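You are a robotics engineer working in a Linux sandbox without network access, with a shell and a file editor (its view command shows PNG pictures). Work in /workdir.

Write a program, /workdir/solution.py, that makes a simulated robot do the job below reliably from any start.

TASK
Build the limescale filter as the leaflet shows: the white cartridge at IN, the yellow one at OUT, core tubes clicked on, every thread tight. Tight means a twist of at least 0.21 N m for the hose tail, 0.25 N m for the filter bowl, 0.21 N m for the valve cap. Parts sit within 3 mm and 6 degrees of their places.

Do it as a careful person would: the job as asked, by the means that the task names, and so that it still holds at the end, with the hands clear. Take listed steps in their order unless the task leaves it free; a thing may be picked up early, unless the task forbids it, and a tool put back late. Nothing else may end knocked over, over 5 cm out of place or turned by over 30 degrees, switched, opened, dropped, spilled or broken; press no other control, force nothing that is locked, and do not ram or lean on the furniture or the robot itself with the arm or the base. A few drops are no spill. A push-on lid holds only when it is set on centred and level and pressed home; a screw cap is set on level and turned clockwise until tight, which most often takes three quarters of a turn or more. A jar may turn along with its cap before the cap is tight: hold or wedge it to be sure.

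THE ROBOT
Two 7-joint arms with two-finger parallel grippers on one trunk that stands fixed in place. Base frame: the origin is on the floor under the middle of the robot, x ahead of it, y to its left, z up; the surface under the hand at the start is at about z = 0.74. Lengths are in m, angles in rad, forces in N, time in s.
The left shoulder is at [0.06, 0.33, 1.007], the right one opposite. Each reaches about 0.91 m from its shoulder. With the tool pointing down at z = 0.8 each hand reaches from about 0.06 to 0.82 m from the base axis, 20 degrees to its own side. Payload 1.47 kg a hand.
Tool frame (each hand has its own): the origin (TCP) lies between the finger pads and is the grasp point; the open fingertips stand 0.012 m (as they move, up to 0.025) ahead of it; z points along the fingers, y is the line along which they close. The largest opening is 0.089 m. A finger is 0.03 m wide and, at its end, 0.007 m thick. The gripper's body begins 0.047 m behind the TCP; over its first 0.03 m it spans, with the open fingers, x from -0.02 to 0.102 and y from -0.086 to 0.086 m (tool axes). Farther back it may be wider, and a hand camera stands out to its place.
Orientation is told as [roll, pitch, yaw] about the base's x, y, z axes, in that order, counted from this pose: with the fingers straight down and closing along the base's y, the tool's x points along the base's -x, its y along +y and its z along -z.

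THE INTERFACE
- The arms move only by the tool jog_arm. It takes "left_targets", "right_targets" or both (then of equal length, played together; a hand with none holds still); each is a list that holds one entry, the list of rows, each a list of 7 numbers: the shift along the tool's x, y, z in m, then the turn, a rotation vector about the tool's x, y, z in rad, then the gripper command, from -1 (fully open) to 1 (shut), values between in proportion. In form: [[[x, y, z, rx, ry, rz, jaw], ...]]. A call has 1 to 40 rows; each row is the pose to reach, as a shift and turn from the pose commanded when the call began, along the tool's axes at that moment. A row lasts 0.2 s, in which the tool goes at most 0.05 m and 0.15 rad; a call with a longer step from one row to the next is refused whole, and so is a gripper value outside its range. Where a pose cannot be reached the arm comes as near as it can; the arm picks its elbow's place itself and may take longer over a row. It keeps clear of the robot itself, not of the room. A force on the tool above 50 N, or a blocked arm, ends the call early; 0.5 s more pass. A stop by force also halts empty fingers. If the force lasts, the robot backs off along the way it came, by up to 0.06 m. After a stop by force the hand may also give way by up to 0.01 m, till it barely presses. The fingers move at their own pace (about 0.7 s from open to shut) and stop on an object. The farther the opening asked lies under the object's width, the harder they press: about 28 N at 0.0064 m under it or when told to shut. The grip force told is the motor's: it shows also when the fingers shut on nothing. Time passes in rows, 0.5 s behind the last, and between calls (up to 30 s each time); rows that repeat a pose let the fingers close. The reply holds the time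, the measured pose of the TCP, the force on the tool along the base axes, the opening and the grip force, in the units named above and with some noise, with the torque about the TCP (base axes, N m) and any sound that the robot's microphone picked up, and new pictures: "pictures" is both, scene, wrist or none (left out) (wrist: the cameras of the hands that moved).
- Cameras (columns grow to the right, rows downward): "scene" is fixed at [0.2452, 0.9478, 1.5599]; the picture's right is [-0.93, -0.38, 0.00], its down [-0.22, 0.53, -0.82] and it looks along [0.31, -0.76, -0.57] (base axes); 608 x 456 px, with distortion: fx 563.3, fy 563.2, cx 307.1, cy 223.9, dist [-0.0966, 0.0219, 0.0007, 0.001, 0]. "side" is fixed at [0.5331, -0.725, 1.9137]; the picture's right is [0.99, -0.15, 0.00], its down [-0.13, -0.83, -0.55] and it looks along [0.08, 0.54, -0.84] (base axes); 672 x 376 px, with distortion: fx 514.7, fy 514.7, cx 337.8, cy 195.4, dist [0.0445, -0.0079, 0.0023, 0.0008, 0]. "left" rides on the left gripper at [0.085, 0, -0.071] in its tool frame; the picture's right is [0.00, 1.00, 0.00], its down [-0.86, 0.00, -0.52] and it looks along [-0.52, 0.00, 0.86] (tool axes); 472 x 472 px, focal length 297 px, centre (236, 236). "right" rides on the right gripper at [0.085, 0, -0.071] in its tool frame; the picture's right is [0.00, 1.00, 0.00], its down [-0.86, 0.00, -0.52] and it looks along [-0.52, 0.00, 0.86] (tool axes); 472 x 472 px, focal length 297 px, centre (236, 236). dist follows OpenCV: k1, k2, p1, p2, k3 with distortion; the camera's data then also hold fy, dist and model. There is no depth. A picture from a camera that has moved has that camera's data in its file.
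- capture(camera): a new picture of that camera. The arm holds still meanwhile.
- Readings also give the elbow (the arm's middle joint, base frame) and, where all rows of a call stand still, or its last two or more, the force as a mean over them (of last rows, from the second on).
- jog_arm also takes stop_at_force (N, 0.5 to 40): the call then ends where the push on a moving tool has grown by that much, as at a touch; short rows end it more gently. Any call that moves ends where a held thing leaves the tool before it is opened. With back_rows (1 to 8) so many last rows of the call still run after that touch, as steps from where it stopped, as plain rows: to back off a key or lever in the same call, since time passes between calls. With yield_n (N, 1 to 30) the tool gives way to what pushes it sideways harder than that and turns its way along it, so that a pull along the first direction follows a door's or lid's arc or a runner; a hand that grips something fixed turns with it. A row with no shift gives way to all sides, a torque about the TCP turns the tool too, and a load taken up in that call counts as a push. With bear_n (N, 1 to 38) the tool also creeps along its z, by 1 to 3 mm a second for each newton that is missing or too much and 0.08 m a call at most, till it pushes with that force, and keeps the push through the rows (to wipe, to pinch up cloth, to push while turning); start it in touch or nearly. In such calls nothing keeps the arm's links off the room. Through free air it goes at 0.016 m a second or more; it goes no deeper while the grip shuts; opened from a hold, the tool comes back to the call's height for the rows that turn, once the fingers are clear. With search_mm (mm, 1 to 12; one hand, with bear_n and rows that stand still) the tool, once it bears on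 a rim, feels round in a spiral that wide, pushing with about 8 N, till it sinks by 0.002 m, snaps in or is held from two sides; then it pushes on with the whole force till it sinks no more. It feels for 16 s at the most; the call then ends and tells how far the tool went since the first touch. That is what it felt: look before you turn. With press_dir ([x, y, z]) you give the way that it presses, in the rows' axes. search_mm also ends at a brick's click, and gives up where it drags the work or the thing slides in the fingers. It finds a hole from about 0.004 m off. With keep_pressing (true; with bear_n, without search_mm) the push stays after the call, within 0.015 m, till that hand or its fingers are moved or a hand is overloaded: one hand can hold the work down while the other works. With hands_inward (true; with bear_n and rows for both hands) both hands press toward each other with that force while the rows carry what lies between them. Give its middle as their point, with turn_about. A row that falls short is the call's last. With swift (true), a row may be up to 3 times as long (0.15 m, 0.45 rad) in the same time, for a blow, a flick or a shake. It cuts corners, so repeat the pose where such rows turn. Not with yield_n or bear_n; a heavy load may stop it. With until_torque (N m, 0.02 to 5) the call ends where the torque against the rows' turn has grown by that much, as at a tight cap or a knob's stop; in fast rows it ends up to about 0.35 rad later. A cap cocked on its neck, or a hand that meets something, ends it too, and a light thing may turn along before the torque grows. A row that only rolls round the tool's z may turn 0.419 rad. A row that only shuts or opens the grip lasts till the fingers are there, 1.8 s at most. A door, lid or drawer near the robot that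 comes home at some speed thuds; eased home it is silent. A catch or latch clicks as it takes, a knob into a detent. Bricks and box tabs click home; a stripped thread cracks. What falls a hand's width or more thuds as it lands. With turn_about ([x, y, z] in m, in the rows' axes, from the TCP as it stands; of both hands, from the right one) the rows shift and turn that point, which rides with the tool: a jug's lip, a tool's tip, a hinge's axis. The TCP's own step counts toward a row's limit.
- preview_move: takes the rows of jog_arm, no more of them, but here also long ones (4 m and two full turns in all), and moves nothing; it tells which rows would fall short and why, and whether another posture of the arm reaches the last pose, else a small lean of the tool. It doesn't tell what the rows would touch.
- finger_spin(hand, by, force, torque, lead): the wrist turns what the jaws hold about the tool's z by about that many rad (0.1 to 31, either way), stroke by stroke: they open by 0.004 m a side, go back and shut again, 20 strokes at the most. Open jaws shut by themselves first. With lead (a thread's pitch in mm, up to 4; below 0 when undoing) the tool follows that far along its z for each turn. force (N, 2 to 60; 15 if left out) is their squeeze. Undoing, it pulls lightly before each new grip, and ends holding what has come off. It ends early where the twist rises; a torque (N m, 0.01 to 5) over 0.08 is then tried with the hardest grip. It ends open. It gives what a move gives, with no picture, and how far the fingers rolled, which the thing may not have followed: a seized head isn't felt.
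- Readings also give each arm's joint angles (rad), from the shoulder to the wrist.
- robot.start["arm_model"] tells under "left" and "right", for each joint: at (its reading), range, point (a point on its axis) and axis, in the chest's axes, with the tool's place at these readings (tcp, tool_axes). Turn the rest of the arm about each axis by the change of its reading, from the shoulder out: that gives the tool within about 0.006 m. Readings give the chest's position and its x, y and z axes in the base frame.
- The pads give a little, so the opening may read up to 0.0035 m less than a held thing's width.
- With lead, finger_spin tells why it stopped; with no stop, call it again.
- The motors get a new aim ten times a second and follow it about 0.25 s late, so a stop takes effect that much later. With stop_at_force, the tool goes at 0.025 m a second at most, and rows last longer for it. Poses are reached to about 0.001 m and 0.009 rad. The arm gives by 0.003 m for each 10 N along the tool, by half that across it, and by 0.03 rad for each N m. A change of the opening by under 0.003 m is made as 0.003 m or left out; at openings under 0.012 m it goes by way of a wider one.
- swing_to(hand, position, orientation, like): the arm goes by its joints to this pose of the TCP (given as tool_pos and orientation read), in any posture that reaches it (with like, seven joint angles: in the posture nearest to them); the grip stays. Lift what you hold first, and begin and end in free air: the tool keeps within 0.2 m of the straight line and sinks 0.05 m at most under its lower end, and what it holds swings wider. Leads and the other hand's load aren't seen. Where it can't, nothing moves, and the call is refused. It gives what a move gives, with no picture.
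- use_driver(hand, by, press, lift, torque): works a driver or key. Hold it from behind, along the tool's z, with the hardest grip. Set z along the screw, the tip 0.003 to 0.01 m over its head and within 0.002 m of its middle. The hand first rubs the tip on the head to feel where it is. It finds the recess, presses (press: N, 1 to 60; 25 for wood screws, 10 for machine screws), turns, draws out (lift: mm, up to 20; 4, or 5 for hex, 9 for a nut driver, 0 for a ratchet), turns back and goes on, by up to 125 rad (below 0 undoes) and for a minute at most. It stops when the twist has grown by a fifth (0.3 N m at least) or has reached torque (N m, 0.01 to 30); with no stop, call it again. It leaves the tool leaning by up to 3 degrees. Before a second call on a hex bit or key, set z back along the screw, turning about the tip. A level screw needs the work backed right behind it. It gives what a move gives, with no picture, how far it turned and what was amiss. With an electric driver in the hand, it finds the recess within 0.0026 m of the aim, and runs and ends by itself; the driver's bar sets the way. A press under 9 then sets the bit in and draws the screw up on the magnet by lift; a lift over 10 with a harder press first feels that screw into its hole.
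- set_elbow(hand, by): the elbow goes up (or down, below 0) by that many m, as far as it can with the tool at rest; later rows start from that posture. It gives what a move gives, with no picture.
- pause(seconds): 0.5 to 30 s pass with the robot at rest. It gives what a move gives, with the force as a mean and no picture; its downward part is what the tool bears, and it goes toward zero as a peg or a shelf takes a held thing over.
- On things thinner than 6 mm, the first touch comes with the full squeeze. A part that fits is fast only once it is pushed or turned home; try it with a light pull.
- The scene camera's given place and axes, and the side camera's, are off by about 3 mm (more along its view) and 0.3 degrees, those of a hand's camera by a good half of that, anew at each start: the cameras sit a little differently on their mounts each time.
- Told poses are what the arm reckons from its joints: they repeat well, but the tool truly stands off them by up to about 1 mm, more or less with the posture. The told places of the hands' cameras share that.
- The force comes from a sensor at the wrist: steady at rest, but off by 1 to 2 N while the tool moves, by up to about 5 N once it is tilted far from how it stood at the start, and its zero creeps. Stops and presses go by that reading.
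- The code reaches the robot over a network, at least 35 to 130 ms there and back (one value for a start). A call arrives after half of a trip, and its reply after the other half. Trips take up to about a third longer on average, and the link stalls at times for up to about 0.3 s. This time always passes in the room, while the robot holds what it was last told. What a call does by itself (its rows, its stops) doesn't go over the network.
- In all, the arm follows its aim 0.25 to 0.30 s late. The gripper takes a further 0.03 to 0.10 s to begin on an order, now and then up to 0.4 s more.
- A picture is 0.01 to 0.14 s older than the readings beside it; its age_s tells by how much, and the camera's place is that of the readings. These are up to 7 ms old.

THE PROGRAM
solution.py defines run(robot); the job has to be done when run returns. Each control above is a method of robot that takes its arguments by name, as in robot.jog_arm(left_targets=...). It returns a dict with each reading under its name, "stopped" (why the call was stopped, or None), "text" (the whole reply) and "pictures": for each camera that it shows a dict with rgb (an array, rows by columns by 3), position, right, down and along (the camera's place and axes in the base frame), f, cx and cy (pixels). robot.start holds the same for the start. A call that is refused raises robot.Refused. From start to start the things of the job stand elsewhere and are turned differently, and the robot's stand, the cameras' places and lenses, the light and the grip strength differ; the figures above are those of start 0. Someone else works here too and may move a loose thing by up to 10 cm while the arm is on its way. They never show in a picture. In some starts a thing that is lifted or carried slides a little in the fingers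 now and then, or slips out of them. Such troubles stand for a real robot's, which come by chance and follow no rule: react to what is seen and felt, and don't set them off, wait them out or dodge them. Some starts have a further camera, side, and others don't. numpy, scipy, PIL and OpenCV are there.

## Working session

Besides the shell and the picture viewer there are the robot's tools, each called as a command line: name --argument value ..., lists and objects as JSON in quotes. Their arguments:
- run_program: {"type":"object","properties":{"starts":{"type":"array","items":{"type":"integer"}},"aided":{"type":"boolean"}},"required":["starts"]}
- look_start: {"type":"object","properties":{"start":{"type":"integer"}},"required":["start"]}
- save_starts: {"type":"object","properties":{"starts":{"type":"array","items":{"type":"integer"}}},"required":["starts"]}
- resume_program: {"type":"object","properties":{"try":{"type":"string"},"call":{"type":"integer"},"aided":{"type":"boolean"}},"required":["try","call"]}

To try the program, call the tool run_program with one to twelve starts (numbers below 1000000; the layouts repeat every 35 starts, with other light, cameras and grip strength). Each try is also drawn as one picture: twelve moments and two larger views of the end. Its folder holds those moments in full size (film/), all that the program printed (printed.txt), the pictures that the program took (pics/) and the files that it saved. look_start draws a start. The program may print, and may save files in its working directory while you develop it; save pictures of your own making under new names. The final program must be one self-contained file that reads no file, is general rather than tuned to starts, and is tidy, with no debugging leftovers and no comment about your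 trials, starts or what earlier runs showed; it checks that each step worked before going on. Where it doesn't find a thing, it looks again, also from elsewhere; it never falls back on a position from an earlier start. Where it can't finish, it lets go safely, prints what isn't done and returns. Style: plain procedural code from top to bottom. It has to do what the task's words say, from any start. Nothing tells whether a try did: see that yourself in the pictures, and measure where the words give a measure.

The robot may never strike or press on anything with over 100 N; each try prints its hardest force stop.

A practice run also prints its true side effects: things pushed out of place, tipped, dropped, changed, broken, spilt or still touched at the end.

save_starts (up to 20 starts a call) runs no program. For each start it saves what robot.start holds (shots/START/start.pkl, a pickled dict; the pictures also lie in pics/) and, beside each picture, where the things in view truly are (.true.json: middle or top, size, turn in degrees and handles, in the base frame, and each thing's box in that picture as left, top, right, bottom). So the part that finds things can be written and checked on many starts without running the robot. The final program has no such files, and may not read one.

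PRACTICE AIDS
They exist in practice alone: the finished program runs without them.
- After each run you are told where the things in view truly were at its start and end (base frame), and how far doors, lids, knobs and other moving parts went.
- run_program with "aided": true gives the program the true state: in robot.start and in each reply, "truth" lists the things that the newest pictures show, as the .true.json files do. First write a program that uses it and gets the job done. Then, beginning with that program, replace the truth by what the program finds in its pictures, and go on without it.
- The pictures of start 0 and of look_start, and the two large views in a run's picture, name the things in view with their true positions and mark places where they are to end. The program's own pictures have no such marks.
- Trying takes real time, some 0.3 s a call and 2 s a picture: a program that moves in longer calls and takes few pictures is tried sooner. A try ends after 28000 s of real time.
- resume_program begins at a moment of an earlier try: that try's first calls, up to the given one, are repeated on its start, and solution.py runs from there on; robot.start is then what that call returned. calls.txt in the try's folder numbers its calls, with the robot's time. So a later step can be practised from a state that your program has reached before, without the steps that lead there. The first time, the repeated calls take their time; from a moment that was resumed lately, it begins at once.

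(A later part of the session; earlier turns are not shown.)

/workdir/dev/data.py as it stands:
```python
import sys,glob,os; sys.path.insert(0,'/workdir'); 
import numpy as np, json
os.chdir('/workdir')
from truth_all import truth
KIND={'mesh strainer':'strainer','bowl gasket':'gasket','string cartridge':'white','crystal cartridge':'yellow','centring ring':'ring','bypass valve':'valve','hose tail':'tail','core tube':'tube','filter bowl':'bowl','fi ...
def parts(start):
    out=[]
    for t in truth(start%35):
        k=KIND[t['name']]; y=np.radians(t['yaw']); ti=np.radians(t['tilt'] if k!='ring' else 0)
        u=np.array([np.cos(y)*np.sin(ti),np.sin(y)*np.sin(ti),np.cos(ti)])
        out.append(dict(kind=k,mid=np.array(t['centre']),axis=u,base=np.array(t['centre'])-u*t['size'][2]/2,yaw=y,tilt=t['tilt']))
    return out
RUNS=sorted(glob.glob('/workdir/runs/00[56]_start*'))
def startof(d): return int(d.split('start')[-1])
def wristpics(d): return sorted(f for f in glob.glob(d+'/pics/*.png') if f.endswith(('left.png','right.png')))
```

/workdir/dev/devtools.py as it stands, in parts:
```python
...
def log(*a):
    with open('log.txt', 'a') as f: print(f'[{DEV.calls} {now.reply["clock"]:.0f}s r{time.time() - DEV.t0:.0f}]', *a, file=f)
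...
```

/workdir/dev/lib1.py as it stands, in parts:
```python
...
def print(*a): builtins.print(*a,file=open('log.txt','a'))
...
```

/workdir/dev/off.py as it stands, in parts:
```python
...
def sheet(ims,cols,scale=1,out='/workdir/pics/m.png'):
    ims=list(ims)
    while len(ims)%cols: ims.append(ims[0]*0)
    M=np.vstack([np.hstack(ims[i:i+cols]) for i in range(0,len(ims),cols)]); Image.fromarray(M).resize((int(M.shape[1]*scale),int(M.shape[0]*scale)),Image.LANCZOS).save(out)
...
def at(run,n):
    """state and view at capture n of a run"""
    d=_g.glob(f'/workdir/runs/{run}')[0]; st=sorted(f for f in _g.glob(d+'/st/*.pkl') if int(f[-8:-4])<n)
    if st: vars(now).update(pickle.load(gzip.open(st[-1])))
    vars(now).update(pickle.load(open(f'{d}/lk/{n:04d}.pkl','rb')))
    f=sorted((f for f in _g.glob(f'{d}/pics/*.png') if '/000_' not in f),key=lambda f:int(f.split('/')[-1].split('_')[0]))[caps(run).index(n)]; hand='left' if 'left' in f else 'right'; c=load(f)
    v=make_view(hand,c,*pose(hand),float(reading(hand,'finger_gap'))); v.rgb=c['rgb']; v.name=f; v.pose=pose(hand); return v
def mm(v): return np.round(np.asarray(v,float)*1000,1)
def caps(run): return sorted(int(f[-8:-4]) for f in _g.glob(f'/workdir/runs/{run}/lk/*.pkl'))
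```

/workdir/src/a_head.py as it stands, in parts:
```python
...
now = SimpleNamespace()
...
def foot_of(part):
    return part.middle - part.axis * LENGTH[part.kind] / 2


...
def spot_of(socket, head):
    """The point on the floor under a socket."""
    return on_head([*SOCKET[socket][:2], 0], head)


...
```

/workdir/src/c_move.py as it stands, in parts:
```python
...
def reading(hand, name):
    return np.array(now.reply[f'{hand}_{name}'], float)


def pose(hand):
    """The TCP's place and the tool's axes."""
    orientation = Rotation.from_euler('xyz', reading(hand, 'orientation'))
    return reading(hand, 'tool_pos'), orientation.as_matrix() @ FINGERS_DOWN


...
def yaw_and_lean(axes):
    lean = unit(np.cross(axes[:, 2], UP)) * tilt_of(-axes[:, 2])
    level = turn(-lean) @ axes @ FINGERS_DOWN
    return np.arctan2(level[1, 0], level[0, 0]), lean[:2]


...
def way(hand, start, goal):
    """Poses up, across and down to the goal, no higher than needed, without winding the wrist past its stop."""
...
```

```bash
cd /workdir; python3 - <<'EOF'
import re,glob,numpy as np
rows=[]
for f in sorted(glob.glob('runs/02[5-9]_*/log.txt')+glob.glob('runs/03*/log.txt')):
    step=None
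    for l in open(f):
        if '=====' in l: step=l.split('=====')[1].strip()
        m=re.search(r'\[(\d+) .*slide \[(.*?)\] \[(.*?)\] \[(.*?)\]',l)
        if m:
            d=np.array(m.group(2).split(),float); a=np.array(m.group(3).split(),float); me=np.array(m.group(4).split(),float)
            rows.append((f.split('/')[1],int(m.group(1)),step,d,a,me))
print(len(rows))
for r in rows:
    if np.linalg.norm(r[3])>2.5 or abs(r[4][0])>0.04 or r[5].max()<0.75: print(*r)
import collections
K=collections.defaultdict(list)
for r in rows: K[r[2].split()[1]].append(r[5].max())
for k,v in K.items(): print(k,len(v),np.percentile(v,[0,2,10,50]).round(2))
EOF
```

```text
348
029_start217 68 fit valve valve port [-0.  -0.1  0.1] [ 0.024  0.005 -1.   ] [0.51 0.4  0.25 0.42 0.44]
029_start217 88 fit strainer IN port [-0.1 -0.7 -1.5] [ 0.026  0.003 -1.   ] [ 0.25 -0.02 -0.08 -0.13  0.17]
029_start217 109 fit strainer OUT port [-0.1 -0.3  0.8] [ 0.011  0.002 -1.   ] [0.55 0.43 0.06 0.07 0.1 ]
029_start217 128 fit cap valve port [-0.  -0.2 -0.3] [-0.016  0.005 -1.   ] [0.72 0.35 0.23 0.18 0.22]
029_start220 121 fit strainer IN port [-0.  -0.6  1. ] [ 0.009  0.001 -1.   ] [0.7  0.59 0.39 0.3  0.31]
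029_start220 139 fit strainer OUT port [-0.  -0.4  0.4] [ 0.009 -0.005 -1.   ] [0.7  0.59 0.3  0.09 0.15]
029_start222 84 fit valve valve port [-0.1  0.3 -0.9] [ 0.017 -0.003 -1.   ] [0.68 0.36 0.45 0.59 0.61]
029_start222 135 fit strainer IN port [-0.  -0.2 -0.3] [ 0.033 -0.002 -0.999] [0.59 0.38 0.25 0.23 0.31]
029_start222 153 fit strainer OUT port [ 0.  -0.3  1. ] [-0.008 -0.    -1.   ] [ 0.38  0.28  0.1  -0.03  0.01]
029_start227 118 fit valve valve port [-0.   0.9  0.1] [ 0.03  -0.002 -1.   ] [0.68 0.61 0.39 0.63 0.65]
029_start227 159 fit strainer OUT port [-0.1  1.3 -0.3] [ 0.018  0.007 -1.   ] [0.69 0.34 0.13 0.14 0.28]
030_start225 184 fit tube OUT neck [ 0.  -0.6 12.7] [ 0.007 -0.003 -1.   ] [0.96 0.94 0.88 0.97 1.04]
030_start240 90 fit valve valve port [-0.1 -0.2 -1. ] [ 0.036  0.003 -0.999] [0.67 0.46 0.42 0.58 0.58]
031_start246 130 fit strainer OUT port [-0.1 -0.1 -0.6] [ 0.024  0.006 -1.   ] [ 0.49  0.14  0.09 -0.14  0.11]
031_start246 147 fit cap valve port [ 0.   0.  -1.2] [ 0.009  0.002 -1.   ] [0.67 0.57 0.51 0.5  0.46]
031_start250 98 fit valve valve port [-0.  -0.4  0.5] [ 0.024  0.004 -1.   ] [0.65 0.54 0.36 0.39 0.42]
031_start250 116 fit strainer IN port [ 0.  -0.5  0.6] [ 0.004  0.001 -1.   ] [0.6  0.47 0.07 0.02 0.03]
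031_start250 135 fit strainer OUT port [-0.1 -0.8  0.5] [ 0.01  -0.004 -1.   ] [0.63 0.54 0.15 0.07 0.12]
031_start250 174 fit cap valve port [0.  0.2 1. ] [-0.018  0.004 -1.   ] [0.69 0.64 0.53 0.53 0.48]
031_start253 122 fit strainer IN port [-0.1 -0.8  0.3] [ 0.02   0.005 -1.   ] [0.71 0.62 0.25 0.08 0.28]
031_start253 142 fit strainer OUT port [0.  0.9 0.8] [ 0.    -0.008 -1.   ] [0.43 0.3  0.09 0.03 0.09]
031_start258 103 fit valve valve port [-0.  -0.1 -0.8] [-0.025  0.002 -1.   ] [0.69 0.54 0.4  0.47 0.44]
031_start258 140 fit strainer OUT port [-0.  -0.3 -0.3] [ 0.027 -0.    -1.   ] [0.65 0.55 0.19 0.04 0.26]
031_start258 482 fit bowl IN neck [0.  0.9 2.4] [ 0.015  0.004 -1.   ] [0.94 0.95 0.79 0.81 0.7 ]
031_start267 145 fit strainer IN port [-0.1  0.4 -0.2] [ 0.026  0.002 -1.   ] [0.71 0.28 0.25 0.26 0.3 ]
031_start267 187 fit strainer OUT port [-0.   0.1 -0.1] [ 0.025  0.002 -1.   ] [0.49 0.38 0.07 0.06 0.06]
031_start267 205 fit cap valve port [ 0.  -0.2 -0.9] [ 0.013  0.    -1.   ] [0.73 0.53 0.55 0.51 0.58]
031_start267 412 fit tube OUT neck [-0.  -0.6  0. ] [-0.025 -0.006 -1.   ] [0.73 0.66 0.59 0.6  0.61]
031_start267 575 fit bowl IN neck [-0.2 -0.7  3.3] [-0.     0.004 -1.   ] [1.16 1.06 0.88 0.82 0.56]
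031_start272 79 fit valve valve port [-0.   0.1  0.6] [ 0.027 -0.002 -1.   ] [0.71 0.6  0.4  0.54 0.59]
031_start272 97 fit strainer IN port [-0.1  0.1 -0. ] [ 0.028  0.002 -1.   ] [0.37 0.24 0.08 0.1  0.07]
031_start272 116 fit strainer OUT port [-0.  -0.4 -0.3] [ 0.008 -0.002 -1.   ] [ 0.2   0.14  0.03 -0.06  0.07]
031_start272 136 fit cap valve port [-0.   0.1  0.9] [-0.016  0.    -1.   ] [0.69 0.66 0.47 0.39 0.37]
031_start272 194 fit tail IN port [-0.  -0.4  1.2] [-0.041 -0.007 -0.999] [0.87 0.84 0.57 0.55 0.47]
031_start272 475 fit ring OUT neck [-0.  -1.6 -0.8] [ 0.001  0.003 -1.   ] [0.65 0.55 0.1  0.21 0.22]
031_start276 110 fit strainer IN port [-0.  -0.9  0. ] [-0.    -0.001 -1.   ] [ 0.59  0.49  0.15  0.   -0.01]
031_start276 132 fit strainer OUT port [-0.   0.5  0. ] [ 0.026 -0.002 -1.   ] [ 0.53  0.42  0.2   0.03 -0.08]
031_start276 555 fit bowl IN neck [-0.1 -1.4  2.1] [-0.017  0.003 -1.   ] [1.16 1.06 0.93 0.75 0.63]
031_start276 592 fit bowl OUT neck [-0.2  1.   4.7] [-0.007 -0.009 -1.   ] [1.1  1.19 1.17 0.9  0.76]
031_start279 58 fit valve valve port [-0.   0.3  0.8] [ 0.029  0.    -1.   ] [0.65 0.57 0.31 0.41 0.41]
031_start279 95 fit strainer IN port [-0.1  0.3  1.9] [ 0.017 -0.004 -1.   ] [0.33 0.42 0.12 0.15 0.11]
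031_start279 115 fit strainer OUT port [-0.   0.4  0.8] [ 0.007  0.007 -1.   ] [ 0.28  0.23  0.08 -0.01 -0.02]
031_start279 134 fit cap valve port [0.  0.5 0.3] [-0.011 -0.    -1.   ] [0.48 0.39 0.39 0.46 0.42]
031_start279 268 fit tail OUT port [0.  0.6 0.5] [-0.004 -0.002 -1.   ] [0.74 0.66 0.5  0.41 0.42]
031_start279 357 fit tube IN neck [ 0.  -0.6  0.9] [ 0.001 -0.001 -1.   ] [0.73 0.63 0.55 0.56 0.6 ]
032_start280 102 fit strainer IN port [-0.1 -0.5 -0.8] [-0.015  0.005 -1.   ] [0.72 0.34 0.27 0.27 0.25]
032_start280 122 fit strainer OUT port [-0.   0.7  1.1] [ 0.003  0.001 -1.   ] [ 0.38  0.26  0.06 -0.06 -0.  ]
032_start286 105 fit valve valve port [-0.   0.2 -0. ] [ 0.046 -0.001 -0.999] [0.85 0.57 0.57 0.69 0.75]
032_start286 143 fit strainer OUT port [ 0.  -0.8  0.2] [ 0.002 -0.002 -1.   ] [ 0.52  0.25  0.18 -0.03  0.08]
032_start286 623 fit bowl OUT neck [-0.2  0.6 10.3] [-0.01   0.007 -1.   ] [1.07 1.06 1.06 1.2  1.19]
032_start289 121 fit strainer OUT port [-0.1 -0.5 -0.2] [ 0.02  -0.007 -1.   ] [0.53 0.16 0.13 0.11 0.11]
032_start289 140 fit cap valve port [ 0.   0.5 -0.1] [ 0.026  0.002 -1.   ] [0.73 0.55 0.42 0.35 0.38]
032_start294 118 fit strainer IN port [0.  0.2 0.6] [ 0.013 -0.002 -1.   ] [0.62 0.55 0.32 0.15 0.18]
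032_start294 141 fit strainer OUT port [-0.1  0.4  0.4] [ 0.012 -0.004 -1.   ] [ 0.45  0.31  0.08 -0.05  0.07]
032_start294 409 fit tube IN neck [-0.  -0.9 -0.7] [ 0.012  0.003 -1.   ] [0.74 0.44 0.46 0.51 0.59]
032_start294 511 fit ring IN neck [-0.1 -0.9 -0.2] [-0.027 -0.002 -1.   ] [0.61 0.51 0.14 0.35 0.35]
032_start295 71 fit valve valve port [-0.  -0.9 -1. ] [ 0.023  0.004 -1.   ] [0.6  0.36 0.4  0.49 0.47]
032_start295 92 fit strainer IN port [-0.  -0.6 -0.7] [-0.013 -0.005 -1.   ] [ 0.44  0.13  0.02 -0.05  0.04]
032_start295 112 fit strainer OUT port [-0.  -0.3 -0.4] [ 0.025 -0.001 -1.   ] [ 0.36  0.21  0.05 -0.03  0.03]
032_start295 134 fit cap valve port [ 0.  -0.5  0.8] [-0.012 -0.002 -1.   ] [0.69 0.54 0.43 0.35 0.32]
032_start295 184 fit tail IN port [-0.   0.1  0.8] [-0.041  0.    -0.999] [0.85 0.71 0.54 0.49 0.45]
032_start295 512 fit ring OUT neck [-0.  -0.6  0.8] [ 0.006 -0.    -1.   ] [0.67 0.56 0.08 0.2  0.31]
032_start296 73 fit valve valve port [-0.  -0.2  0.4] [ 0.019  0.007 -1.   ] [0.6  0.55 0.45 0.4  0.45]
032_start296 90 fit strainer IN port [-0.1 -0.8  1.2] [ 0.002 -0.003 -1.   ] [0.45 0.34 0.05 0.01 0.07]
032_start296 125 fit strainer OUT port [-0.   0.   0.6] [ 0.013 -0.003 -1.   ] [ 0.31  0.22 -0.04 -0.18  0.05]
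032_start296 194 fit tail IN port [-0.  -0.6  0.7] [-0.008  0.    -1.   ] [0.73 0.57 0.37 0.3  0.32]
032_start296 353 fit tube OUT neck [0.  0.5 0.6] [-0.004  0.    -1.   ] [0.73 0.64 0.52 0.58 0.59]
032_start298 109 fit strainer IN port [-0.  -0.3  0.1] [ 0.01  -0.005 -1.   ] [ 0.44  0.34  0.05 -0.18 -0.12]
032_start298 127 fit strainer OUT port [0.  0.1 0.5] [ 0.001  0.003 -1.   ] [ 0.59  0.47  0.23 -0.07  0.  ]
032_start298 146 fit cap valve port [-0.   0.4 -0.5] [-0.002 -0.002 -1.   ] [0.48 0.28 0.17 0.21 0.25]
032_start298 343 fit tube IN neck [-0.  -0.   0.8] [ 0.002  0.001 -1.   ] [0.73 0.64 0.5  0.55 0.54]
032_start298 505 fit bowl IN neck [0.1 0.3 2.3] [-0.004  0.002 -1.   ] [0.26 0.17 0.17 0.2  0.19]
032_start299 81 fit valve valve port [-0.   1.4  0.3] [ 0.018 -0.009 -1.   ] [0.62 0.5  0.33 0.33 0.37]
032_start299 106 fit strainer IN port [-0.   0.3 -0.8] [-0.014 -0.004 -1.   ] [0.58 0.26 0.12 0.01 0.08]
032_start299 121 fit strainer OUT port [-0.1 -0.2  0.3] [ 0.025  0.003 -1.   ] [0.52 0.4  0.15 0.13 0.15]
032_start299 684 fit ring OUT neck [-0.1  0.3 -0.5] [-0.007  0.    -1.   ] [0.73 0.14 0.18 0.48 0.46]
032_start300 84 fit strainer IN port [-0.   0.  -0.1] [ 0.023 -0.002 -1.   ] [ 0.73  0.41  0.31  0.09 -0.03]
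032_start300 100 fit strainer OUT port [-0.  -0.2 -0.7] [ 0.017  0.002 -1.   ] [0.68 0.3  0.16 0.13 0.12]
032_start305 96 fit valve valve port [-0.1  0.2  0.3] [ 0.045  0.003 -0.999] [1.01 0.92 0.67 0.71 0.68]
032_start305 118 fit strainer IN port [-0.1 -0.1  0.1] [ 0.011  0.    -1.   ] [0.62 0.21 0.19 0.1  0.09]
032_start306 119 fit strainer OUT port [-0.   0.5  0.8] [ 0.009  0.002 -1.   ] [ 0.3   0.2  -0.04 -0.01  0.12]
032_start309 85 fit valve valve port [-0.  -0.4 -1.6] [ 0.013 -0.001 -1.   ] [0.71 0.54 0.38 0.29 0.53]
032_start309 103 fit strainer IN port [0.  0.4 0.3] [ 0.017 -0.002 -1.   ] [0.59 0.49 0.12 0.12 0.09]
032_start309 122 fit strainer OUT port [-0.  -0.4  0.7] [ 0.022 -0.003 -1.   ] [ 0.72  0.6   0.24  0.02 -0.04]
032_start309 146 fit cap valve port [-0.   0.9 -0.2] [-0.024 -0.002 -1.   ] [0.7  0.34 0.26 0.25 0.29]
032_start309 290 fit tail IN port [ 0.1 -0.4  0.4] [ 0.001 -0.008 -1.   ] [0.63 0.43 0.31 0.31 0.29]
032_start309 520 fit tube OUT neck [ 0.   1.2 -0.7] [ 0.019 -0.003 -1.   ] [0.68 0.54 0.56 0.58 0.57]
valve 28 [0.51 0.56 0.61 0.82]
strainer 48 [0.2  0.25 0.34 0.59]
cap 24 [0.48 0.48 0.68 0.85]
tail 47 [0.63 0.72 0.77 0.93]
gasket 8 [0.93 0.95 1.01 1.25]
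tube 54 [0.68 0.73 0.74 0.92]
white 23 [0.81 0.81 0.89 1.06]
yellow 23 [0.88 0.93 1.14 1.22]
ring 46 [0.61 0.65 0.82 1.2 ]
bowl 47 [0.26 0.89 1.01 1.16]
```

```bash
cd /workdir; cat src/b_see.py | sed -n 1,420p
```

```text
# ---------------------------------------------------------------- pictures


def aim(view, error):
    """Sets the camera's place and axes from the told ones and the error of its mount."""
    eye, axes = view.told
    view.eye, view.axes = eye + axes @ error[:3], axes @ turn(error[3:])


def project(view, points):
    local = (points - view.eye) @ view.axes
    return view.centre + view.focal * local[..., :2] / np.maximum(local[..., 2:], 0.005)


def fill(image, pixels, value):
    """Paints the convex hull of these pixel positions."""
    corners = np.round(np.clip(pixels, -3000, 3000) * 8).astype(np.int32)
    cv2.fillConvexPoly(image, cv2.convexHull(corners), value, cv2.LINE_8, 3)


def covered(view, solids, margin):
    """The pixels that these solids cover, and those within the margin."""
    image = np.zeros(view.image.shape[:2], np.uint8)
    for solid in solids:
        if ((solid - view.eye) @ view.axes[:, 2]).max() > 0.01:
            fill(image, project(view, solid), 1)
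    return cv2.dilate(image, np.ones((2 * margin + 1,) * 2, np.uint8)) > 0


def colours(rgb, hand, clear, height):
    """For each colour of the job, how much each pixel has it, from 0 to 1, in a picture taken from this height."""
    image = cv2.GaussianBlur(rgb.astype(np.float32) / 255, (0, 0), 0.8)
    red, green, blue = cv2.split(image)
    table = (green > 1.03 * red) & (green > 1.1 * blue) & (green < 1.5 * blue) & (green > 0.25)
    if table.sum() > 15000:
        seen = np.median(image[table][::20], axis=0)
        now.balance[hand] = (np.array([0.78, 1.0, 0.81]) * seen[1] / seen).astype(np.float32)
    image = image * (1 + (now.balance[hand] - 1) * ramp(green, 1.0, 0.6)[..., None]) + 0.02  # highlights stay white
    hue, saturation, value = cv2.split(cv2.cvtColor(image, cv2.COLOR_RGB2HSV))
    hue = (hue + 40) % 360 - 40

    def hued(low, high, soft):
        return ramp(hue, low - soft, low + soft) * ramp(hue, high + soft, high - soft)

    leafy = hued(85, 165, 10) * ramp(saturation, 0.08, 0.15)
    plain = ramp(saturation, 0.36, 0.24) * (1 - leafy)
    # Brightness counts against that of the mat nearby; the table is about twice as bright.
    least = image.min(axis=2)
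    level, ground = (least / (1 + 0.8 * leafy))[4::8, 4::8], (clear & (saturation < 0.35))[4::8, 4::8]
    level = np.where(ground, level, np.percentile(level[ground], 40) if ground.any() else 0.3)
    level = cv2.blur(ndimage.percentile_filter(level, 35, 15).astype(np.float32), (5, 5))
    gain = least / cv2.resize(np.clip(level, 0.17, 0.42), least.shape[::-1])
    lit = value * (cv2.blur(leafy, (121, 121)) + 0.1) / (cv2.blur(leafy * value, (121, 121)) + 0.05)
    warm = hued(16, 66, 5) * ramp(saturation, 0.22, 0.42) * ramp(value, 0.08, 0.14)
    nearby = (int(7.5 / max(height - MAT - 0.03, 0.1)),) * 2
    glint = ramp(value, 0.89, 0.95) * (1 - leafy) * ramp(cv2.blur(warm, nearby), 0.04, 0.12)
    tint = {
        'red': hued(-22, 14, 4) * ramp(saturation, 0.3, 0.5) * ramp(value, 0.08, 0.14),
        'warm': np.maximum(warm, 0.8 * glint),
        'green': leafy * np.maximum(ramp(saturation, 0.27, 0.36) * ramp(lit, 0.7, 0.9), ramp(lit, 1.15, 1.3)),
        'blue': hued(200, 245, 6) * ramp(saturation, 0.38, 0.52),
        'glass': np.maximum(hued(170, 240, 10) * ramp(saturation, 0.07, 0.14), 0.6 * plain * ramp(gain, 1.5, 2)),
        'white': plain * ramp(gain, 1.15, 1.7),
        'grey': plain * np.maximum(ramp(gain, 1.1, 1.4), ramp(cv2.blur(leafy, (31, 31)), 0.2, 0.4)),
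        'mat': plain * ramp(gain, 1.6, 1.3),
        'table': leafy,
        'any': np.ones_like(gain),
    }
    return {name: np.asarray(share, np.float32) for name, share in tint.items()}


def make_view(hand, picture, position, rotation, gap):
    """A hand camera's picture with its geometry, its colours and the pixels that the fingers leave clear."""
    left, _, right = np.linalg.svd(np.column_stack([picture['right'], picture['down'], picture['along']]))
    view = SimpleNamespace(hand=hand, told=(np.array(picture['position']), left @ right), focal=picture['f'],
                           centre=np.array([picture['cx'], picture['cy']]) - 0.5, tool=(position, rotation),
                           image=cv2.GaussianBlur(picture['rgb'].astype(np.float32), (0, 0), 0.6))
    aim(view, now.mount_error[hand])
    view.clear = ~covered(view, [position + solid @ rotation.T for solid in finger_solids(gap)], 3)
    view.clear[-22:] = False
    view.tint = colours(picture['rgb'], hand, view.clear, view.eye[2])
    view.free = view.clear.astype(np.float32)
    return view


def hide(views, solids):
    """Leaves out of the views what these solids cover."""
    for view in views:
        view.free = (view.clear & ~covered(view, solids, 2)).astype(np.float32)


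def from_above(views, colour, height):
    """The share of the views that show the colour at each cell of the grid at this height."""
    total, count = np.zeros(GRID, np.float32), np.zeros(GRID, np.float32)
    for view in views:
        lens = np.array([[view.focal, 0, view.centre[0]], [0, view.focal, view.centre[1]], [0, 0, 1]])
        plane = np.column_stack([[0, CELL, 0], [CELL, 0, 0], np.append(CORNER, height) - view.eye])
        for target, image in (total, view.tint[colour] * view.free), (count, view.free):
            target += cv2.warpPerspective(image, lens @ view.axes.T @ plane, GRID[::-1],
                                          flags=cv2.INTER_LINEAR | cv2.WARP_INVERSE_MAP)
    return total / np.maximum(count, 0.5)


def cells_of(points):
    """Row and column of the grid under each point."""
    cells = np.round((np.asarray(points)[..., :2] - CORNER) / CELL).astype(int)
    return np.clip(cells[..., 0], 0, GRID[0] - 1), np.clip(cells[..., 1], 0, GRID[1] - 1)


def fill_grid(grid, points, value):
    fill(grid, ((points[:, :2] - CORNER) / CELL)[:, ::-1], value)


def disc(radius):
    size = int(round(radius / CELL))
    return cv2.getStructuringElement(cv2.MORPH_ELLIPSE, (2 * size + 1,) * 2)


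def climb(score, start, steps, halvings):
    """Pattern search for the values with the best score."""
    best, steps = np.array(start, float), np.array(steps, float)
    top = score(best)
    for _ in range(halvings):
        for _ in range(6):
            before = top
            for index, sign in product(np.flatnonzero(steps), (1, -1)):
                trial = best.copy()
                trial[index] += sign * steps[index]
                value = score(trial)
                if value > top:
                    best, top = trial, value
            if top < before + 0.003:
                break
        steps = steps / 2
    return best, top


# ---------------------------------------------------------------- fitting outlines to edges


def nearest_edges(view, pixels, normals, reach):
    """Along each normal, the offset in pixels of the likeliest edge, and how clear it is."""
    offsets = np.arange(-reach - 1, reach + 1.01, 0.5)
    spots = (pixels[:, None] + offsets[:, None] * normals[:, None]).astype(np.float32)
    profile = cv2.remap(view.image, spots[..., 0], spots[..., 1], cv2.INTER_CUBIC, borderMode=cv2.BORDER_REPLICATE)
    slope, offsets = np.linalg.norm(profile[:, 2:] - profile[:, :-2], axis=2), offsets[2:-2]
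    before, here, after = slope[:, :-2], slope[:, 1:-1], slope[:, 2:]
    merit = ((here >= before) & (here >= after)) * np.minimum(here, 60) * np.exp(-0.85 * (offsets / reach) ** 2)
    best = np.arange(len(pixels)), merit.argmax(axis=1)
    shift = 0.5 * (before - after)[best] / np.minimum((before - 2 * here + after)[best], -1e-6)
    return offsets[best[1]] + 0.5 * np.clip(shift, -1, 1), ramp(here[best], 3, 23) * (merit[best] > 0)


def is_free(view, pixels):
    rows, columns = view.free.shape
    column, row = np.round(np.clip(pixels, 0, [columns - 1, rows - 1])).astype(int).T
    return (view.free[row, column] > 0) & (pixels > 3).all(axis=1) & (pixels < [columns - 4, rows - 4]).all(axis=1)


def fit_edges(views, outline, spread, reaches):
    """The changes, each about as likely as its spread, that lay an outline on the pictures' edges.

    outline(changes, view) gives pixels, pixels a little further along the outline, and their weights.
    Also returns the share of the outline in view that has an edge on it.
    """
    changes, spread = np.zeros(len(spread)), np.array(spread, float)
    for reach in reaches:
        gaps, slopes, weights, expected = [], [], [], 1e-6
        for view in views:
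            pixels, further, weight = outline(changes, view)
            weight = weight * is_free(view, pixels)
            used = weight > 0
            if not used.any():
                continue
            normals = unit(further - pixels)[used, ::-1] * [1, -1]
            gap, clearness = nearest_edges(view, pixels[used], normals, reach)
            moves = [(outline(changes + step, view)[0] - pixels)[used] for step in np.diag(spread * 1e-3)]
            slopes.append((np.array(moves) * normals).sum(axis=2).T / 1e-3)
            gaps.append(gap)
            weights.append(weight[used] * clearness)
            expected += weight.sum()
        if not gaps:
            return changes, 0.0
        gaps, slopes, weights = np.concatenate(gaps), np.vstack(slopes), np.concatenate(weights)
        step = np.zeros(len(spread))
        for _ in range(6):
            trust = weights / (1 + ((slopes @ step - gaps) / (0.25 * reach + 0.1)) ** 2)
            step = np.linalg.solve((slopes.T * trust) @ slopes + np.eye(len(spread)),
                                   (slopes.T * trust) @ gaps - changes / spread)
        changes = changes + step * spread
    return changes, float(weights[np.abs(slopes @ step - gaps) < 0.8].sum() / expected)


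@cache
def circle(centre, radius, count=32):
    """Points of a level circle and its direction at each."""
    around = np.column_stack([spokes(count), np.zeros(count)])
    return np.array(centre) + radius * around, around[:, [1, 0, 2]] * [-1, 1, 0]


def line(start, end, count):
    start, end = np.array(start), np.array(end)
    return start + np.linspace(0.08, 0.92, count)[:, None] * (end - start), np.tile(unit(end - start), (count, 1))


def part_outline(part, view):
    """The part's rims and sides in the picture, with no weight where the part itself hides them."""
    foot, shape = foot_of(part), SHAPE[part.kind]
    height = (view.eye - foot) @ part.axis
    toward = view.eye - foot - height * part.axis
    distance = np.linalg.norm(toward) + 1e-9
    frame = np.array([toward / distance, np.cross(part.axis, toward / distance), part.axis])
    pieces = []
    for radius, low, high, colour in shape:
        chamfer, rounding = min(0.0005, (high - low) / 8), 0.0015 * (colour == 'glass')
        x = min(radius / distance, 1) * radius
        y = np.sqrt(radius ** 2 - x ** 2)
        pieces += [circle((0, 0, low + chamfer), radius), circle((0, 0, high - chamfer), radius - rounding)]
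        pieces += [line([x, side * y, low], [x, side * y, high], int((high - low) / 0.002) + 1) for side in (1, -1)]
    pieces += [circle((0, 0, z), bore) for z, bore in zip((0, LENGTH[part.kind]), BORES.get(part.kind, ())) if bore]
    points, along = (np.vstack(column) for column in zip(*pieces))
    rays, seen = np.array([distance, 0, height]) - points, np.ones(len(points))
    for radius, low, high, _ in shape:
        a, b = (rays[:, :2] ** 2).sum(axis=1) + 1e-12, (points[:, :2] * rays[:, :2]).sum(axis=1)
        square = b * b - a * ((points[:, :2] ** 2).sum(axis=1) - (radius - 2e-4) ** 2)
        root = np.sqrt(np.maximum(square, 0))
        ends = (np.array([[low + 6e-4], [high - 6e-4]]) - points[:, 2]) / (rays[:, 2] + 1e-12)
        enter = np.maximum(np.maximum((-b - root) / a, ends.min(axis=0)), 0)
        seen[(square > 0) & (enter < np.minimum((root - b) / a, ends.max(axis=0)))] = 0
    points = foot + points @ frame
    return project(view, points), project(view, points + 1e-4 * along @ frame), seen


def fit_part(part, views, shift_spread, tilt_spread, reaches=(4, 3, 2, 1.5), frame=np.eye(3)):
    """The part, shifted and turned along the frame's axes onto the pictures' edges, and the share that fits."""
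    def moved(changes):
        return new_part(part.kind, part.middle + frame @ changes[:3], turn(frame @ changes[3:]) @ part.axis)

    changes, share = fit_edges(views, lambda changes, view: part_outline(moved(changes), view),
                               [*shift_spread, *tilt_spread], reaches)
    return moved(changes), share


# ---------------------------------------------------------------- finding the head


def head_edges():
    """The head's rims and top edges in its own frame: points and directions."""
    pieces = []
    for name, (x, y, outer, inner, top) in SOCKET.items():
        pieces += [circle((x, y, top), outer), circle((x, y, top), inner)]
        if 'neck' in name:
            pieces.append(circle((x, y, 0.791), 0.00316, 12))
    x0, x1, y0, y1 = BLOCK_SIDES
    corners = [[x0, y0], [x1, y0], [x1, y1], [x0, y1], [x0, y0]]
    for start, end, count in zip(corners, corners[1:], (30, 10, 30, 10)):
        pieces.append(line([*start, BLOCK - 0.0024], [*end, BLOCK - 0.0024], count))
    return [np.vstack(column) for column in zip(*pieces)]


HEAD_POINTS, HEAD_ALONG = head_edges()


def head_outline(head, view, socket=None):
    """The head's edges in the picture; with a socket, those near it count the most."""
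    distance = np.linalg.norm(HEAD_POINTS[:, :2] - SOCKET[socket][:2], axis=1) if socket else np.zeros(len(HEAD_POINTS))
    return (project(view, on_head(HEAD_POINTS, head)), project(view, on_head(HEAD_POINTS + 1e-4 * HEAD_ALONG, head)),
            1 / (1 + (distance / 0.04) ** 2))


def fit_head(head, views, spread, reaches, socket=None):
    """The head laid on the pictures' edges, and the share of its outline that fits."""
    changes, share = fit_edges(views, lambda changes, view: head_outline(head + changes, view, socket),
                               [spread, spread, 6 * spread], reaches)
    return head + changes, share


def finger_outline(view):
    """The ends and the far edges of the wide open fingers' pads in the picture."""
    (point, axes), tip, far = view.tool, tip_length(WIDEST) - 0.0003, -0.0148
    pieces = [line([far, pad, tip], end, 10) for pad in (WIDEST / 2, -WIDEST / 2)
              for end in ([0.012, pad, tip], [far, pad, tip - 0.025])]
    points, along = (np.vstack(column) @ axes.T for column in zip(*pieces))
    return project(view, point + points), project(view, point + points + 1e-4 * along), np.full(len(points), 0.3)


def fit_mount(head, views):
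    """Learns from the head and the open fingers how one hand's camera sits on its mount; returns the head."""
    def outline(changes, view):
        aim(view, changes[4:])
        if view.free.all():
            return finger_outline(view)
        view.eye = view.eye + changes[3] * UP  # the hand's told height is a little off, too
        return head_outline(head + changes[:3], view)

    unmasked = [SimpleNamespace(**{**vars(view), 'free': np.ones_like(view.free)}) for view in views]
    changes, _ = fit_edges(views + unmasked, outline, [0.003, 0.003, 0.02, 0.001] + [0.002] * 3 + [0.003] * 3,
                           (8, 6, 5, 4, 3, 3, 2, 2, 1.5))
    now.sag = changes[3]  #D
    for view in views:
        now.mount_error[view.hand] = changes[4:]
        aim(view, changes[4:])
    return fit_head(head + changes[:3], views, 0.001, (2,))


def search_head(views):
    """The blue block with brass ports; the valve port, off its middle line, tells IN from OUT."""
    hide(views, [])
    blue, brass = from_above(views, 'blue', BLOCK), from_above(views, 'warm', 0.790)
    brass = cv2.blur(brass, (9, 9))
    x0, x1, y0, y1 = BLOCK_SIDES
    inside = box(np.linspace(x0 + 0.004, x1 - 0.004, 24), np.linspace(y0 + 0.004, y1 - 0.004, 8), [0])
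    outside = np.vstack([box(np.linspace(x0, x1, 24), [y0 - 0.02, y1 + 0.02], [0]),
                         box([x0 - 0.015, x1 + 0.015], np.linspace(y0, y1, 8), [0])])
    ports = [[x, y, 0] for name, (x, y, *_) in SOCKET.items() if 'port' in name]

    def score(head):
        return (blue[cells_of(on_head(inside, head))].mean() - blue[cells_of(on_head(outside, head))].mean()
                + brass[cells_of(on_head(ports, head))].mean())

    mass = cv2.GaussianBlur(blue, (0, 0), 0.05 / CELL)
    middle = CORNER + CELL * np.array(np.unravel_index(mass.argmax(), GRID))
    found = [climb(score, [*middle, yaw], [0.016, 0.016, 0.16], 5) for yaw in np.arange(12) * np.pi / 6]
    head, value = max(found, key=lambda result: result[1])
    return head if value > 0.6 else None


# ---------------------------------------------------------------- finding the parts


def to_patch(view, middle, points):
    """Where points show in a patch of the picture around the middle, in mm at the middle's distance."""
    return (project(view, points) - project(view, middle)) * ((middle - view.eye) @ view.axes[:, 2]) / view.focal * 1000


def patch(view, middle, half, image):
    """The part of an image that lies within so many mm around the middle."""
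    scale = view.focal / max((middle - view.eye) @ view.axes[:, 2], 0.01) / 1000
    corner = project(view, middle) - scale * half
    return cv2.warpAffine(image, np.array([[scale, 0, corner[0]], [0, scale, corner[1]]]), (2 * half + 1,) * 2,
                          flags=cv2.INTER_LINEAR | cv2.WARP_INVERSE_MAP)


def patch_size(kind):
    return int(1150 * np.hypot(RADIUS[kind], LENGTH[kind] / 2)) + 6


def stencils(part, view):
    """In a patch around the part: the pixels of each of its cylinders, and a band around them all."""
    shape, half, foot = SHAPE[part.kind], patch_size(part.kind), foot_of(part)
    label, height = np.zeros((2 * half + 1,) * 2, np.uint8), (view.eye - foot) @ part.axis
    pixels = to_patch(view, part.middle, rims(part)) + half
    for index in sorted(range(len(shape)), key=lambda i: -abs(shape[i][1] + shape[i][2] - 2 * height)):
        fill(label, pixels[index], index + 1)
    bore = BORES.get(part.kind, (0, 0))[int(height > 0)]
    if bore and not 0 < height < LENGTH[part.kind]:
        hole = foot + part.axis * LENGTH[part.kind] * (height > 0) + bore * SPOKES @ across(part.axis)
        fill(label, to_patch(view, part.middle, hole) + half, 0 if part.kind == 'gasket' else 9)
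    band = (cv2.dilate(label, np.ones((9, 9), np.uint8)) > 0) & (label == 0)
    return [(label == index + 1).astype(np.float32) for index in range(len(shape))], band.astype(np.float32)


def likeness(part, views):
    """How well the part's colours fill its outline and stop there (1 at best), and in how many views."""
    half, total, count = patch_size(part.kind), 0.0, 0.0
    for view in views:
        insides, band = stencils(part, view)
        free, value, weights = patch(view, part.middle, half, view.free), 0.0, 1e-6
        for inside, (_, _, _, colour) in zip(insides, SHAPE[part.kind]):
            tint = patch(view, part.middle, half, view.tint[colour]) * free
            area = np.vdot(inside, free)
            weight = area ** 0.5 * (0.5 if colour == 'grey' else 1)
            value += weight * (np.vdot(inside, tint) / (area + 1) - np.vdot(band, tint) / (np.vdot(band, free) + 1))
            weights += weight
        share = (np.vdot(sum(insides), free) / (sum(insides).sum() + 1)) ** 2
        total, count = total + share * value / weights, count + share
    return float(total / (count + 0.05)), float(count)


def views_of(part, views, count):
    """The nearest views that show the part."""
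    nearest = sorted(views, key=lambda view: np.linalg.norm(view.eye - part.middle))
    return [view for view in nearest if is_free(view, project(view, rims(part)[0])).mean() > 0.6][:count]


def scan(poses, views, span):
    """Each pose shifted by up to span mm on the level to where it explains the most; the best come first."""
    kind, middle = poses[0].kind, poses[0].middle
    shifts = box(*[np.arange(-span, span + 1, 1 + span // 15) / 1000] * 2, [0])
    half, play = patch_size(kind), int(1.3 * span) + 16
    colours_of_kind = [solid[3] for solid in SHAPE[kind]]
    scores = np.zeros((len(poses), len(shifts)))
    for view in views:
        evidence = {colour: patch(view, middle, half + play, (view.tint[colour] - 0.4) * view.free)
                    for colour in colours_of_kind}
        for score, part in zip(scores, poses):
            insides, band = stencils(part, view)
            band *= 600 * RADIUS[kind] * LENGTH[kind] * 1000 / (band.sum() + 1) / len(insides)
            match = sum(cv2.matchTemplate(evidence[colour], inside - band, cv2.TM_CCORR)
                        * (0.4 if colour == 'grey' else 1) for inside, colour in zip(insides, colours_of_kind))
            spots = (to_patch(view, middle, part.middle + shifts) + play).astype(np.float32)
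            score += cv2.remap(match, spots[None], None, cv2.INTER_LINEAR, borderMode=cv2.BORDER_REPLICATE)[0]
    order = np.argsort(-scores.max(axis=1))
    return [new_part(kind, poses[i].middle + shifts[scores[i].argmax()], poses[i].axis) for i in order]


def resting(kind, place, axis, raised=0):
    """A part that rests at this place in this attitude, so far above the floor."""
    part = new_part(kind, [place[0], place[1], 0], axis)
    points = rims(part).reshape(-1, 3)
    part.middle[2] = (now.floor[cells_of(points)] - points[:, 2]).max() + raised
    return part


def attitudes(kind):
    """The directions in which a part's axis may come to rest."""
    if kind in ('gasket', 'ring'):
        return [UP]
    ends = 1 if kind in EITHER_WAY_UP else 2
    tilts = [np.pi / 2] + [1.92] * (kind == 'tail')
```

```bash
cd /workdir; sed -n 495,506p runs/032_start298/calls.txt; cat > dev/t43.py <<'EOF'
from off import *
r='032_start298'
v=at(r,498); j=dict(now.reply); p0,a0=pose('left'); print(mm(p0),yaw_and_lean(a0),reading('left','joint angles'))
v=at(r,505); p1,a1=pose('left'); print(mm(p1),yaw_and_lean(a1),reading('left','joint angles'))
now.reply=dict(j); now.reply['left_finger_gap']=0.052
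start=(np.array([0.7173,0.3164,0.814+0.0764]),a0)
P=way('left',start,(p1,a1))
for p,a in P:
    foot=p+a@foot_of(now.held['left']); print(mm(foot),round(yaw_and_lean(a)[0],2), 'ring dist',mm(np.linalg.norm((foot-spot_of('IN neck',now.head))[:2])), 'tail',mm(np.linalg.norm((foot-spot_of('IN port',now.head))[:2])))
print([describe for describe in [(p.kind,mm(p.middle)) for p in now.loose]])
EOF
cd dev; python3 t43.py
```

```text
495 970.8 s capture
496 971.3 s preview_move
497 975.1 s jog_arm
498 975.2 s capture
499 976.3 s jog_arm
500 981.1 s jog_arm
501 983.2 s jog_arm
502 984.2 s jog_arm
503 984.4 s preview_move
504 986.6 s jog_arm
505 986.7 s capture
506 987.8 s jog_arm
[715.7 315.7 890.5] (np.float64(-2.703), array([-0.00169866,  0.0036214 ])) [ 0.016  0.724  0.007  1.223 -0.005  1.196  0.463]
[659.8 133.5 938. ] (np.float64(-2.9389969999967502), array([ 0.00256273, -0.00253622])) [ 0.253  0.586  0.091  1.318 -0.056  1.239  0.55 ]
[716.6 316.2 831.3] -2.7 ring dist 191.7 tail 129.9
[707.1 285.8 839.2] -2.74 ring dist 159.8 tail 98.4
[697.6 255.3 847.2] -2.78 ring dist 127.9 tail 67.4
[688.1 224.9 855.1] -2.82 ring dist 96.0 tail 37.8
[678.5 194.5 869.1] -2.86 ring dist 64.2 tail 18.5
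[669.  164.1 871. ] -2.9 ring dist 32.3 tail 35.9
[659.5 133.7 871. ] -2.94 ring dist 0.5 tail 65.4
[('bowl', array([ 423.5, -349.2,  779.5]))]
```

```bash
cd /workdir; for s in 296 300; do echo == $s; grep -n "too early" -B7 -A10 runs/032_start$s/log.txt | cut -c1-220; done; python3 - <<'EOF'
import sys; sys.path.insert(0,'/workdir/dev')
from off import *
ims=[]
for r,sel in (('032_start289',[257,277]),):
    C=caps(r)
    for n in sel:
        v=at(r,n); ims.append(v.rgb[::-1,::-1])
import re
for r in ('032_start296','032_start300','031_start250'):
    L=open(f'/workdir/runs/{r}/log.txt').read()
    n=int(re.search(r'\[(\d+) .*too early',L).group(1)); n=max(c for c in caps(r) if c<n); print(r,n)
    ims.append(at(r,n).rgb[::-1,::-1])
sheet(ims,3,1.0)
EOF
```

```text
== 296
77-[208 466s r1144]    tighten zero 0.000 0.23 0.25 0.36 [-6.4  0.9 10.4] z 813.9
78-[209 468s r1157]    eased [ 2.1 -2.3  1.2]
79-[212 470s r1162]    head 0.82 [-0.6  0.7  0. ] [-0.   0.1  0. ] yaw 4.7080
80-[212 470s r1162] ===== fit tail OUT port
81-[214 477s r1172] grip tai(497.5,-201.5,760.8 t107 y-52 m0.87) right merit 3.15 [ 498.9 -203.2  778.5] [2.23 0.54 0.42] [ 9.5  0.  15.1] [ 0.92  0.   -0.38]
82-[217 483s r1183]    near tube 0.3 0.95
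83-[217 483s r1183]    again tai(497.5,-201.5,760.8 t107 y-52 m0.87) -> tai(496.4,-199.4,761.7 t110 y-55) 0.82
84:[220 488s r1193] TROUBLE the tail was met too early
85-[230 501s r1216] found tai(497.4,-201.1,762.3 t111 y-56 m1.09) missing []
86-[230 501s r1217] ===== fit tail OUT port
87-[231 501s r1221] grip tai(497.4,-201.1,762.3 t111 y-56 m1.09) right merit 2.79 [ 496.  -198.9  777.4] [2.16 0.41 0.27] [ 9.5  0.  12.1] [ 0.99  0.   -0.13]
88-[234 513s r1236]    again tai(497.4,-201.1,762.3 t111 y-56 m1.09) -> tai(497.4,-200.1,761.7 t109 y-55) 0.92
89-[238 520s r1250]    closed 0.0312 [ 0.1 -0.1 -0.5]
90-[240 522s r1256] put [ 408.  -204.4  766.3] [ 1.57 -1.06  0.  ]
91-[242 528s r1270]    touched True [ 0.6 -0.4  0.1]
92-[245 531s r1275]    again tai(408.4,-212.0,764.5) -> tai(410.6,-204.8,764.5) 0.72
93-[246 531s r1276] grip tai(410.6,-204.8,764.5) right merit 2.74 [ 410.6 -204.8  771.6] [-0.84  0.    0.  ] [0.  0.  7.1] [-0. -0. -1.]
94-[249 540s r1291]    again tai(410.6,-204.8,764.5) -> tai(410.6,-209.4,764.6) 0.99
== 300
222-[465 1022s r2635]    spin fingers rolled: 0.698 | strokes: 2 | stopped: the twist at the wrist rose to the torque asked for z 854.9 0.0649 0.169
223-[471 1029s r2663]    tighten zero 0.000 0.43 0.43 [-3.2 -1.5  9.2] z 852.7
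224-[472 1032s r2675]    eased [ 2.7 -2.9  1.2]
225-[475 1034s r2683]    head 0.82 [-0.9  0.2  0. ] [-0. -0.  0.] yaw 4.7126
226-[475 1034s r2683] ===== fit bowl OUT neck
227-[476 1034s r2684] grip bow(408.9,-90.2,779.5) left merit 2.99 [408.6 -90.2 807.3] [-2.86  0.   -0.01] [ 0.   0.  27.8] [-0. -0. -1.]
228-[478 1038s r2689]    again bow(408.9,-90.2,779.5) -> bow(406.9,-88.6,779.4) 0.91
229:[481 1043s r2698] TROUBLE the bowl was met too early
230-[491 1060s r2727] found bow(427.2,-35.4,779.4 m0.95) missing []
231-[491 1060s r2727] ===== fit bowl OUT neck
232-[493 1067s r2737] grip bow(427.2,-35.4,779.4 m0.95) left merit 3.00 [427.2 -35.4 807.2] [ 2.27 -0.   -0.  ] [ 0.   0.  27.8] [-0. -0. -1.]
233-[495 1072s r2745]    again bow(427.2,-35.4,779.4 m0.95) -> bow(426.6,-33.7,779.4) 0.86
234-[498 1079s r2757]    closed 0.0515 [-0.5  0.5  0.1]
235-[502 1083s r2766]    slide [-0.1 -0.6  2. ] [ 0.004 -0.001 -1.   ] [1.19 1.06 0.93 0.85 0.52]
236-[502 1083s r2766]    head 0.76 [ 0.2 -0.4  0. ] [-0.1 -0.   0. ] yaw 4.6969
237-[506 1087s r2774]    nudge [-0.2 -0.3 -5.7] [-0.3 -0.1 -0.3] [-0.3 -0.  -0.6] [-0.3 -0.  -0.6] [-0.6 -0.1  0.7]
238-[507 1091s r2784]    lower gate 0.857 [-0.6 -0.1 -2.8] [1.  0.3 2.6] False [-0.2  0.1 -0.9] [-0.02 -0.05  0.  ]
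239-[508 1091s r2786]    head 0.7 [ 0.3 -0.3  0. ] [-0.1 -0.   0. ] yaw 4.6941
032_start296 217
032_start300 478
031_start250 225
```

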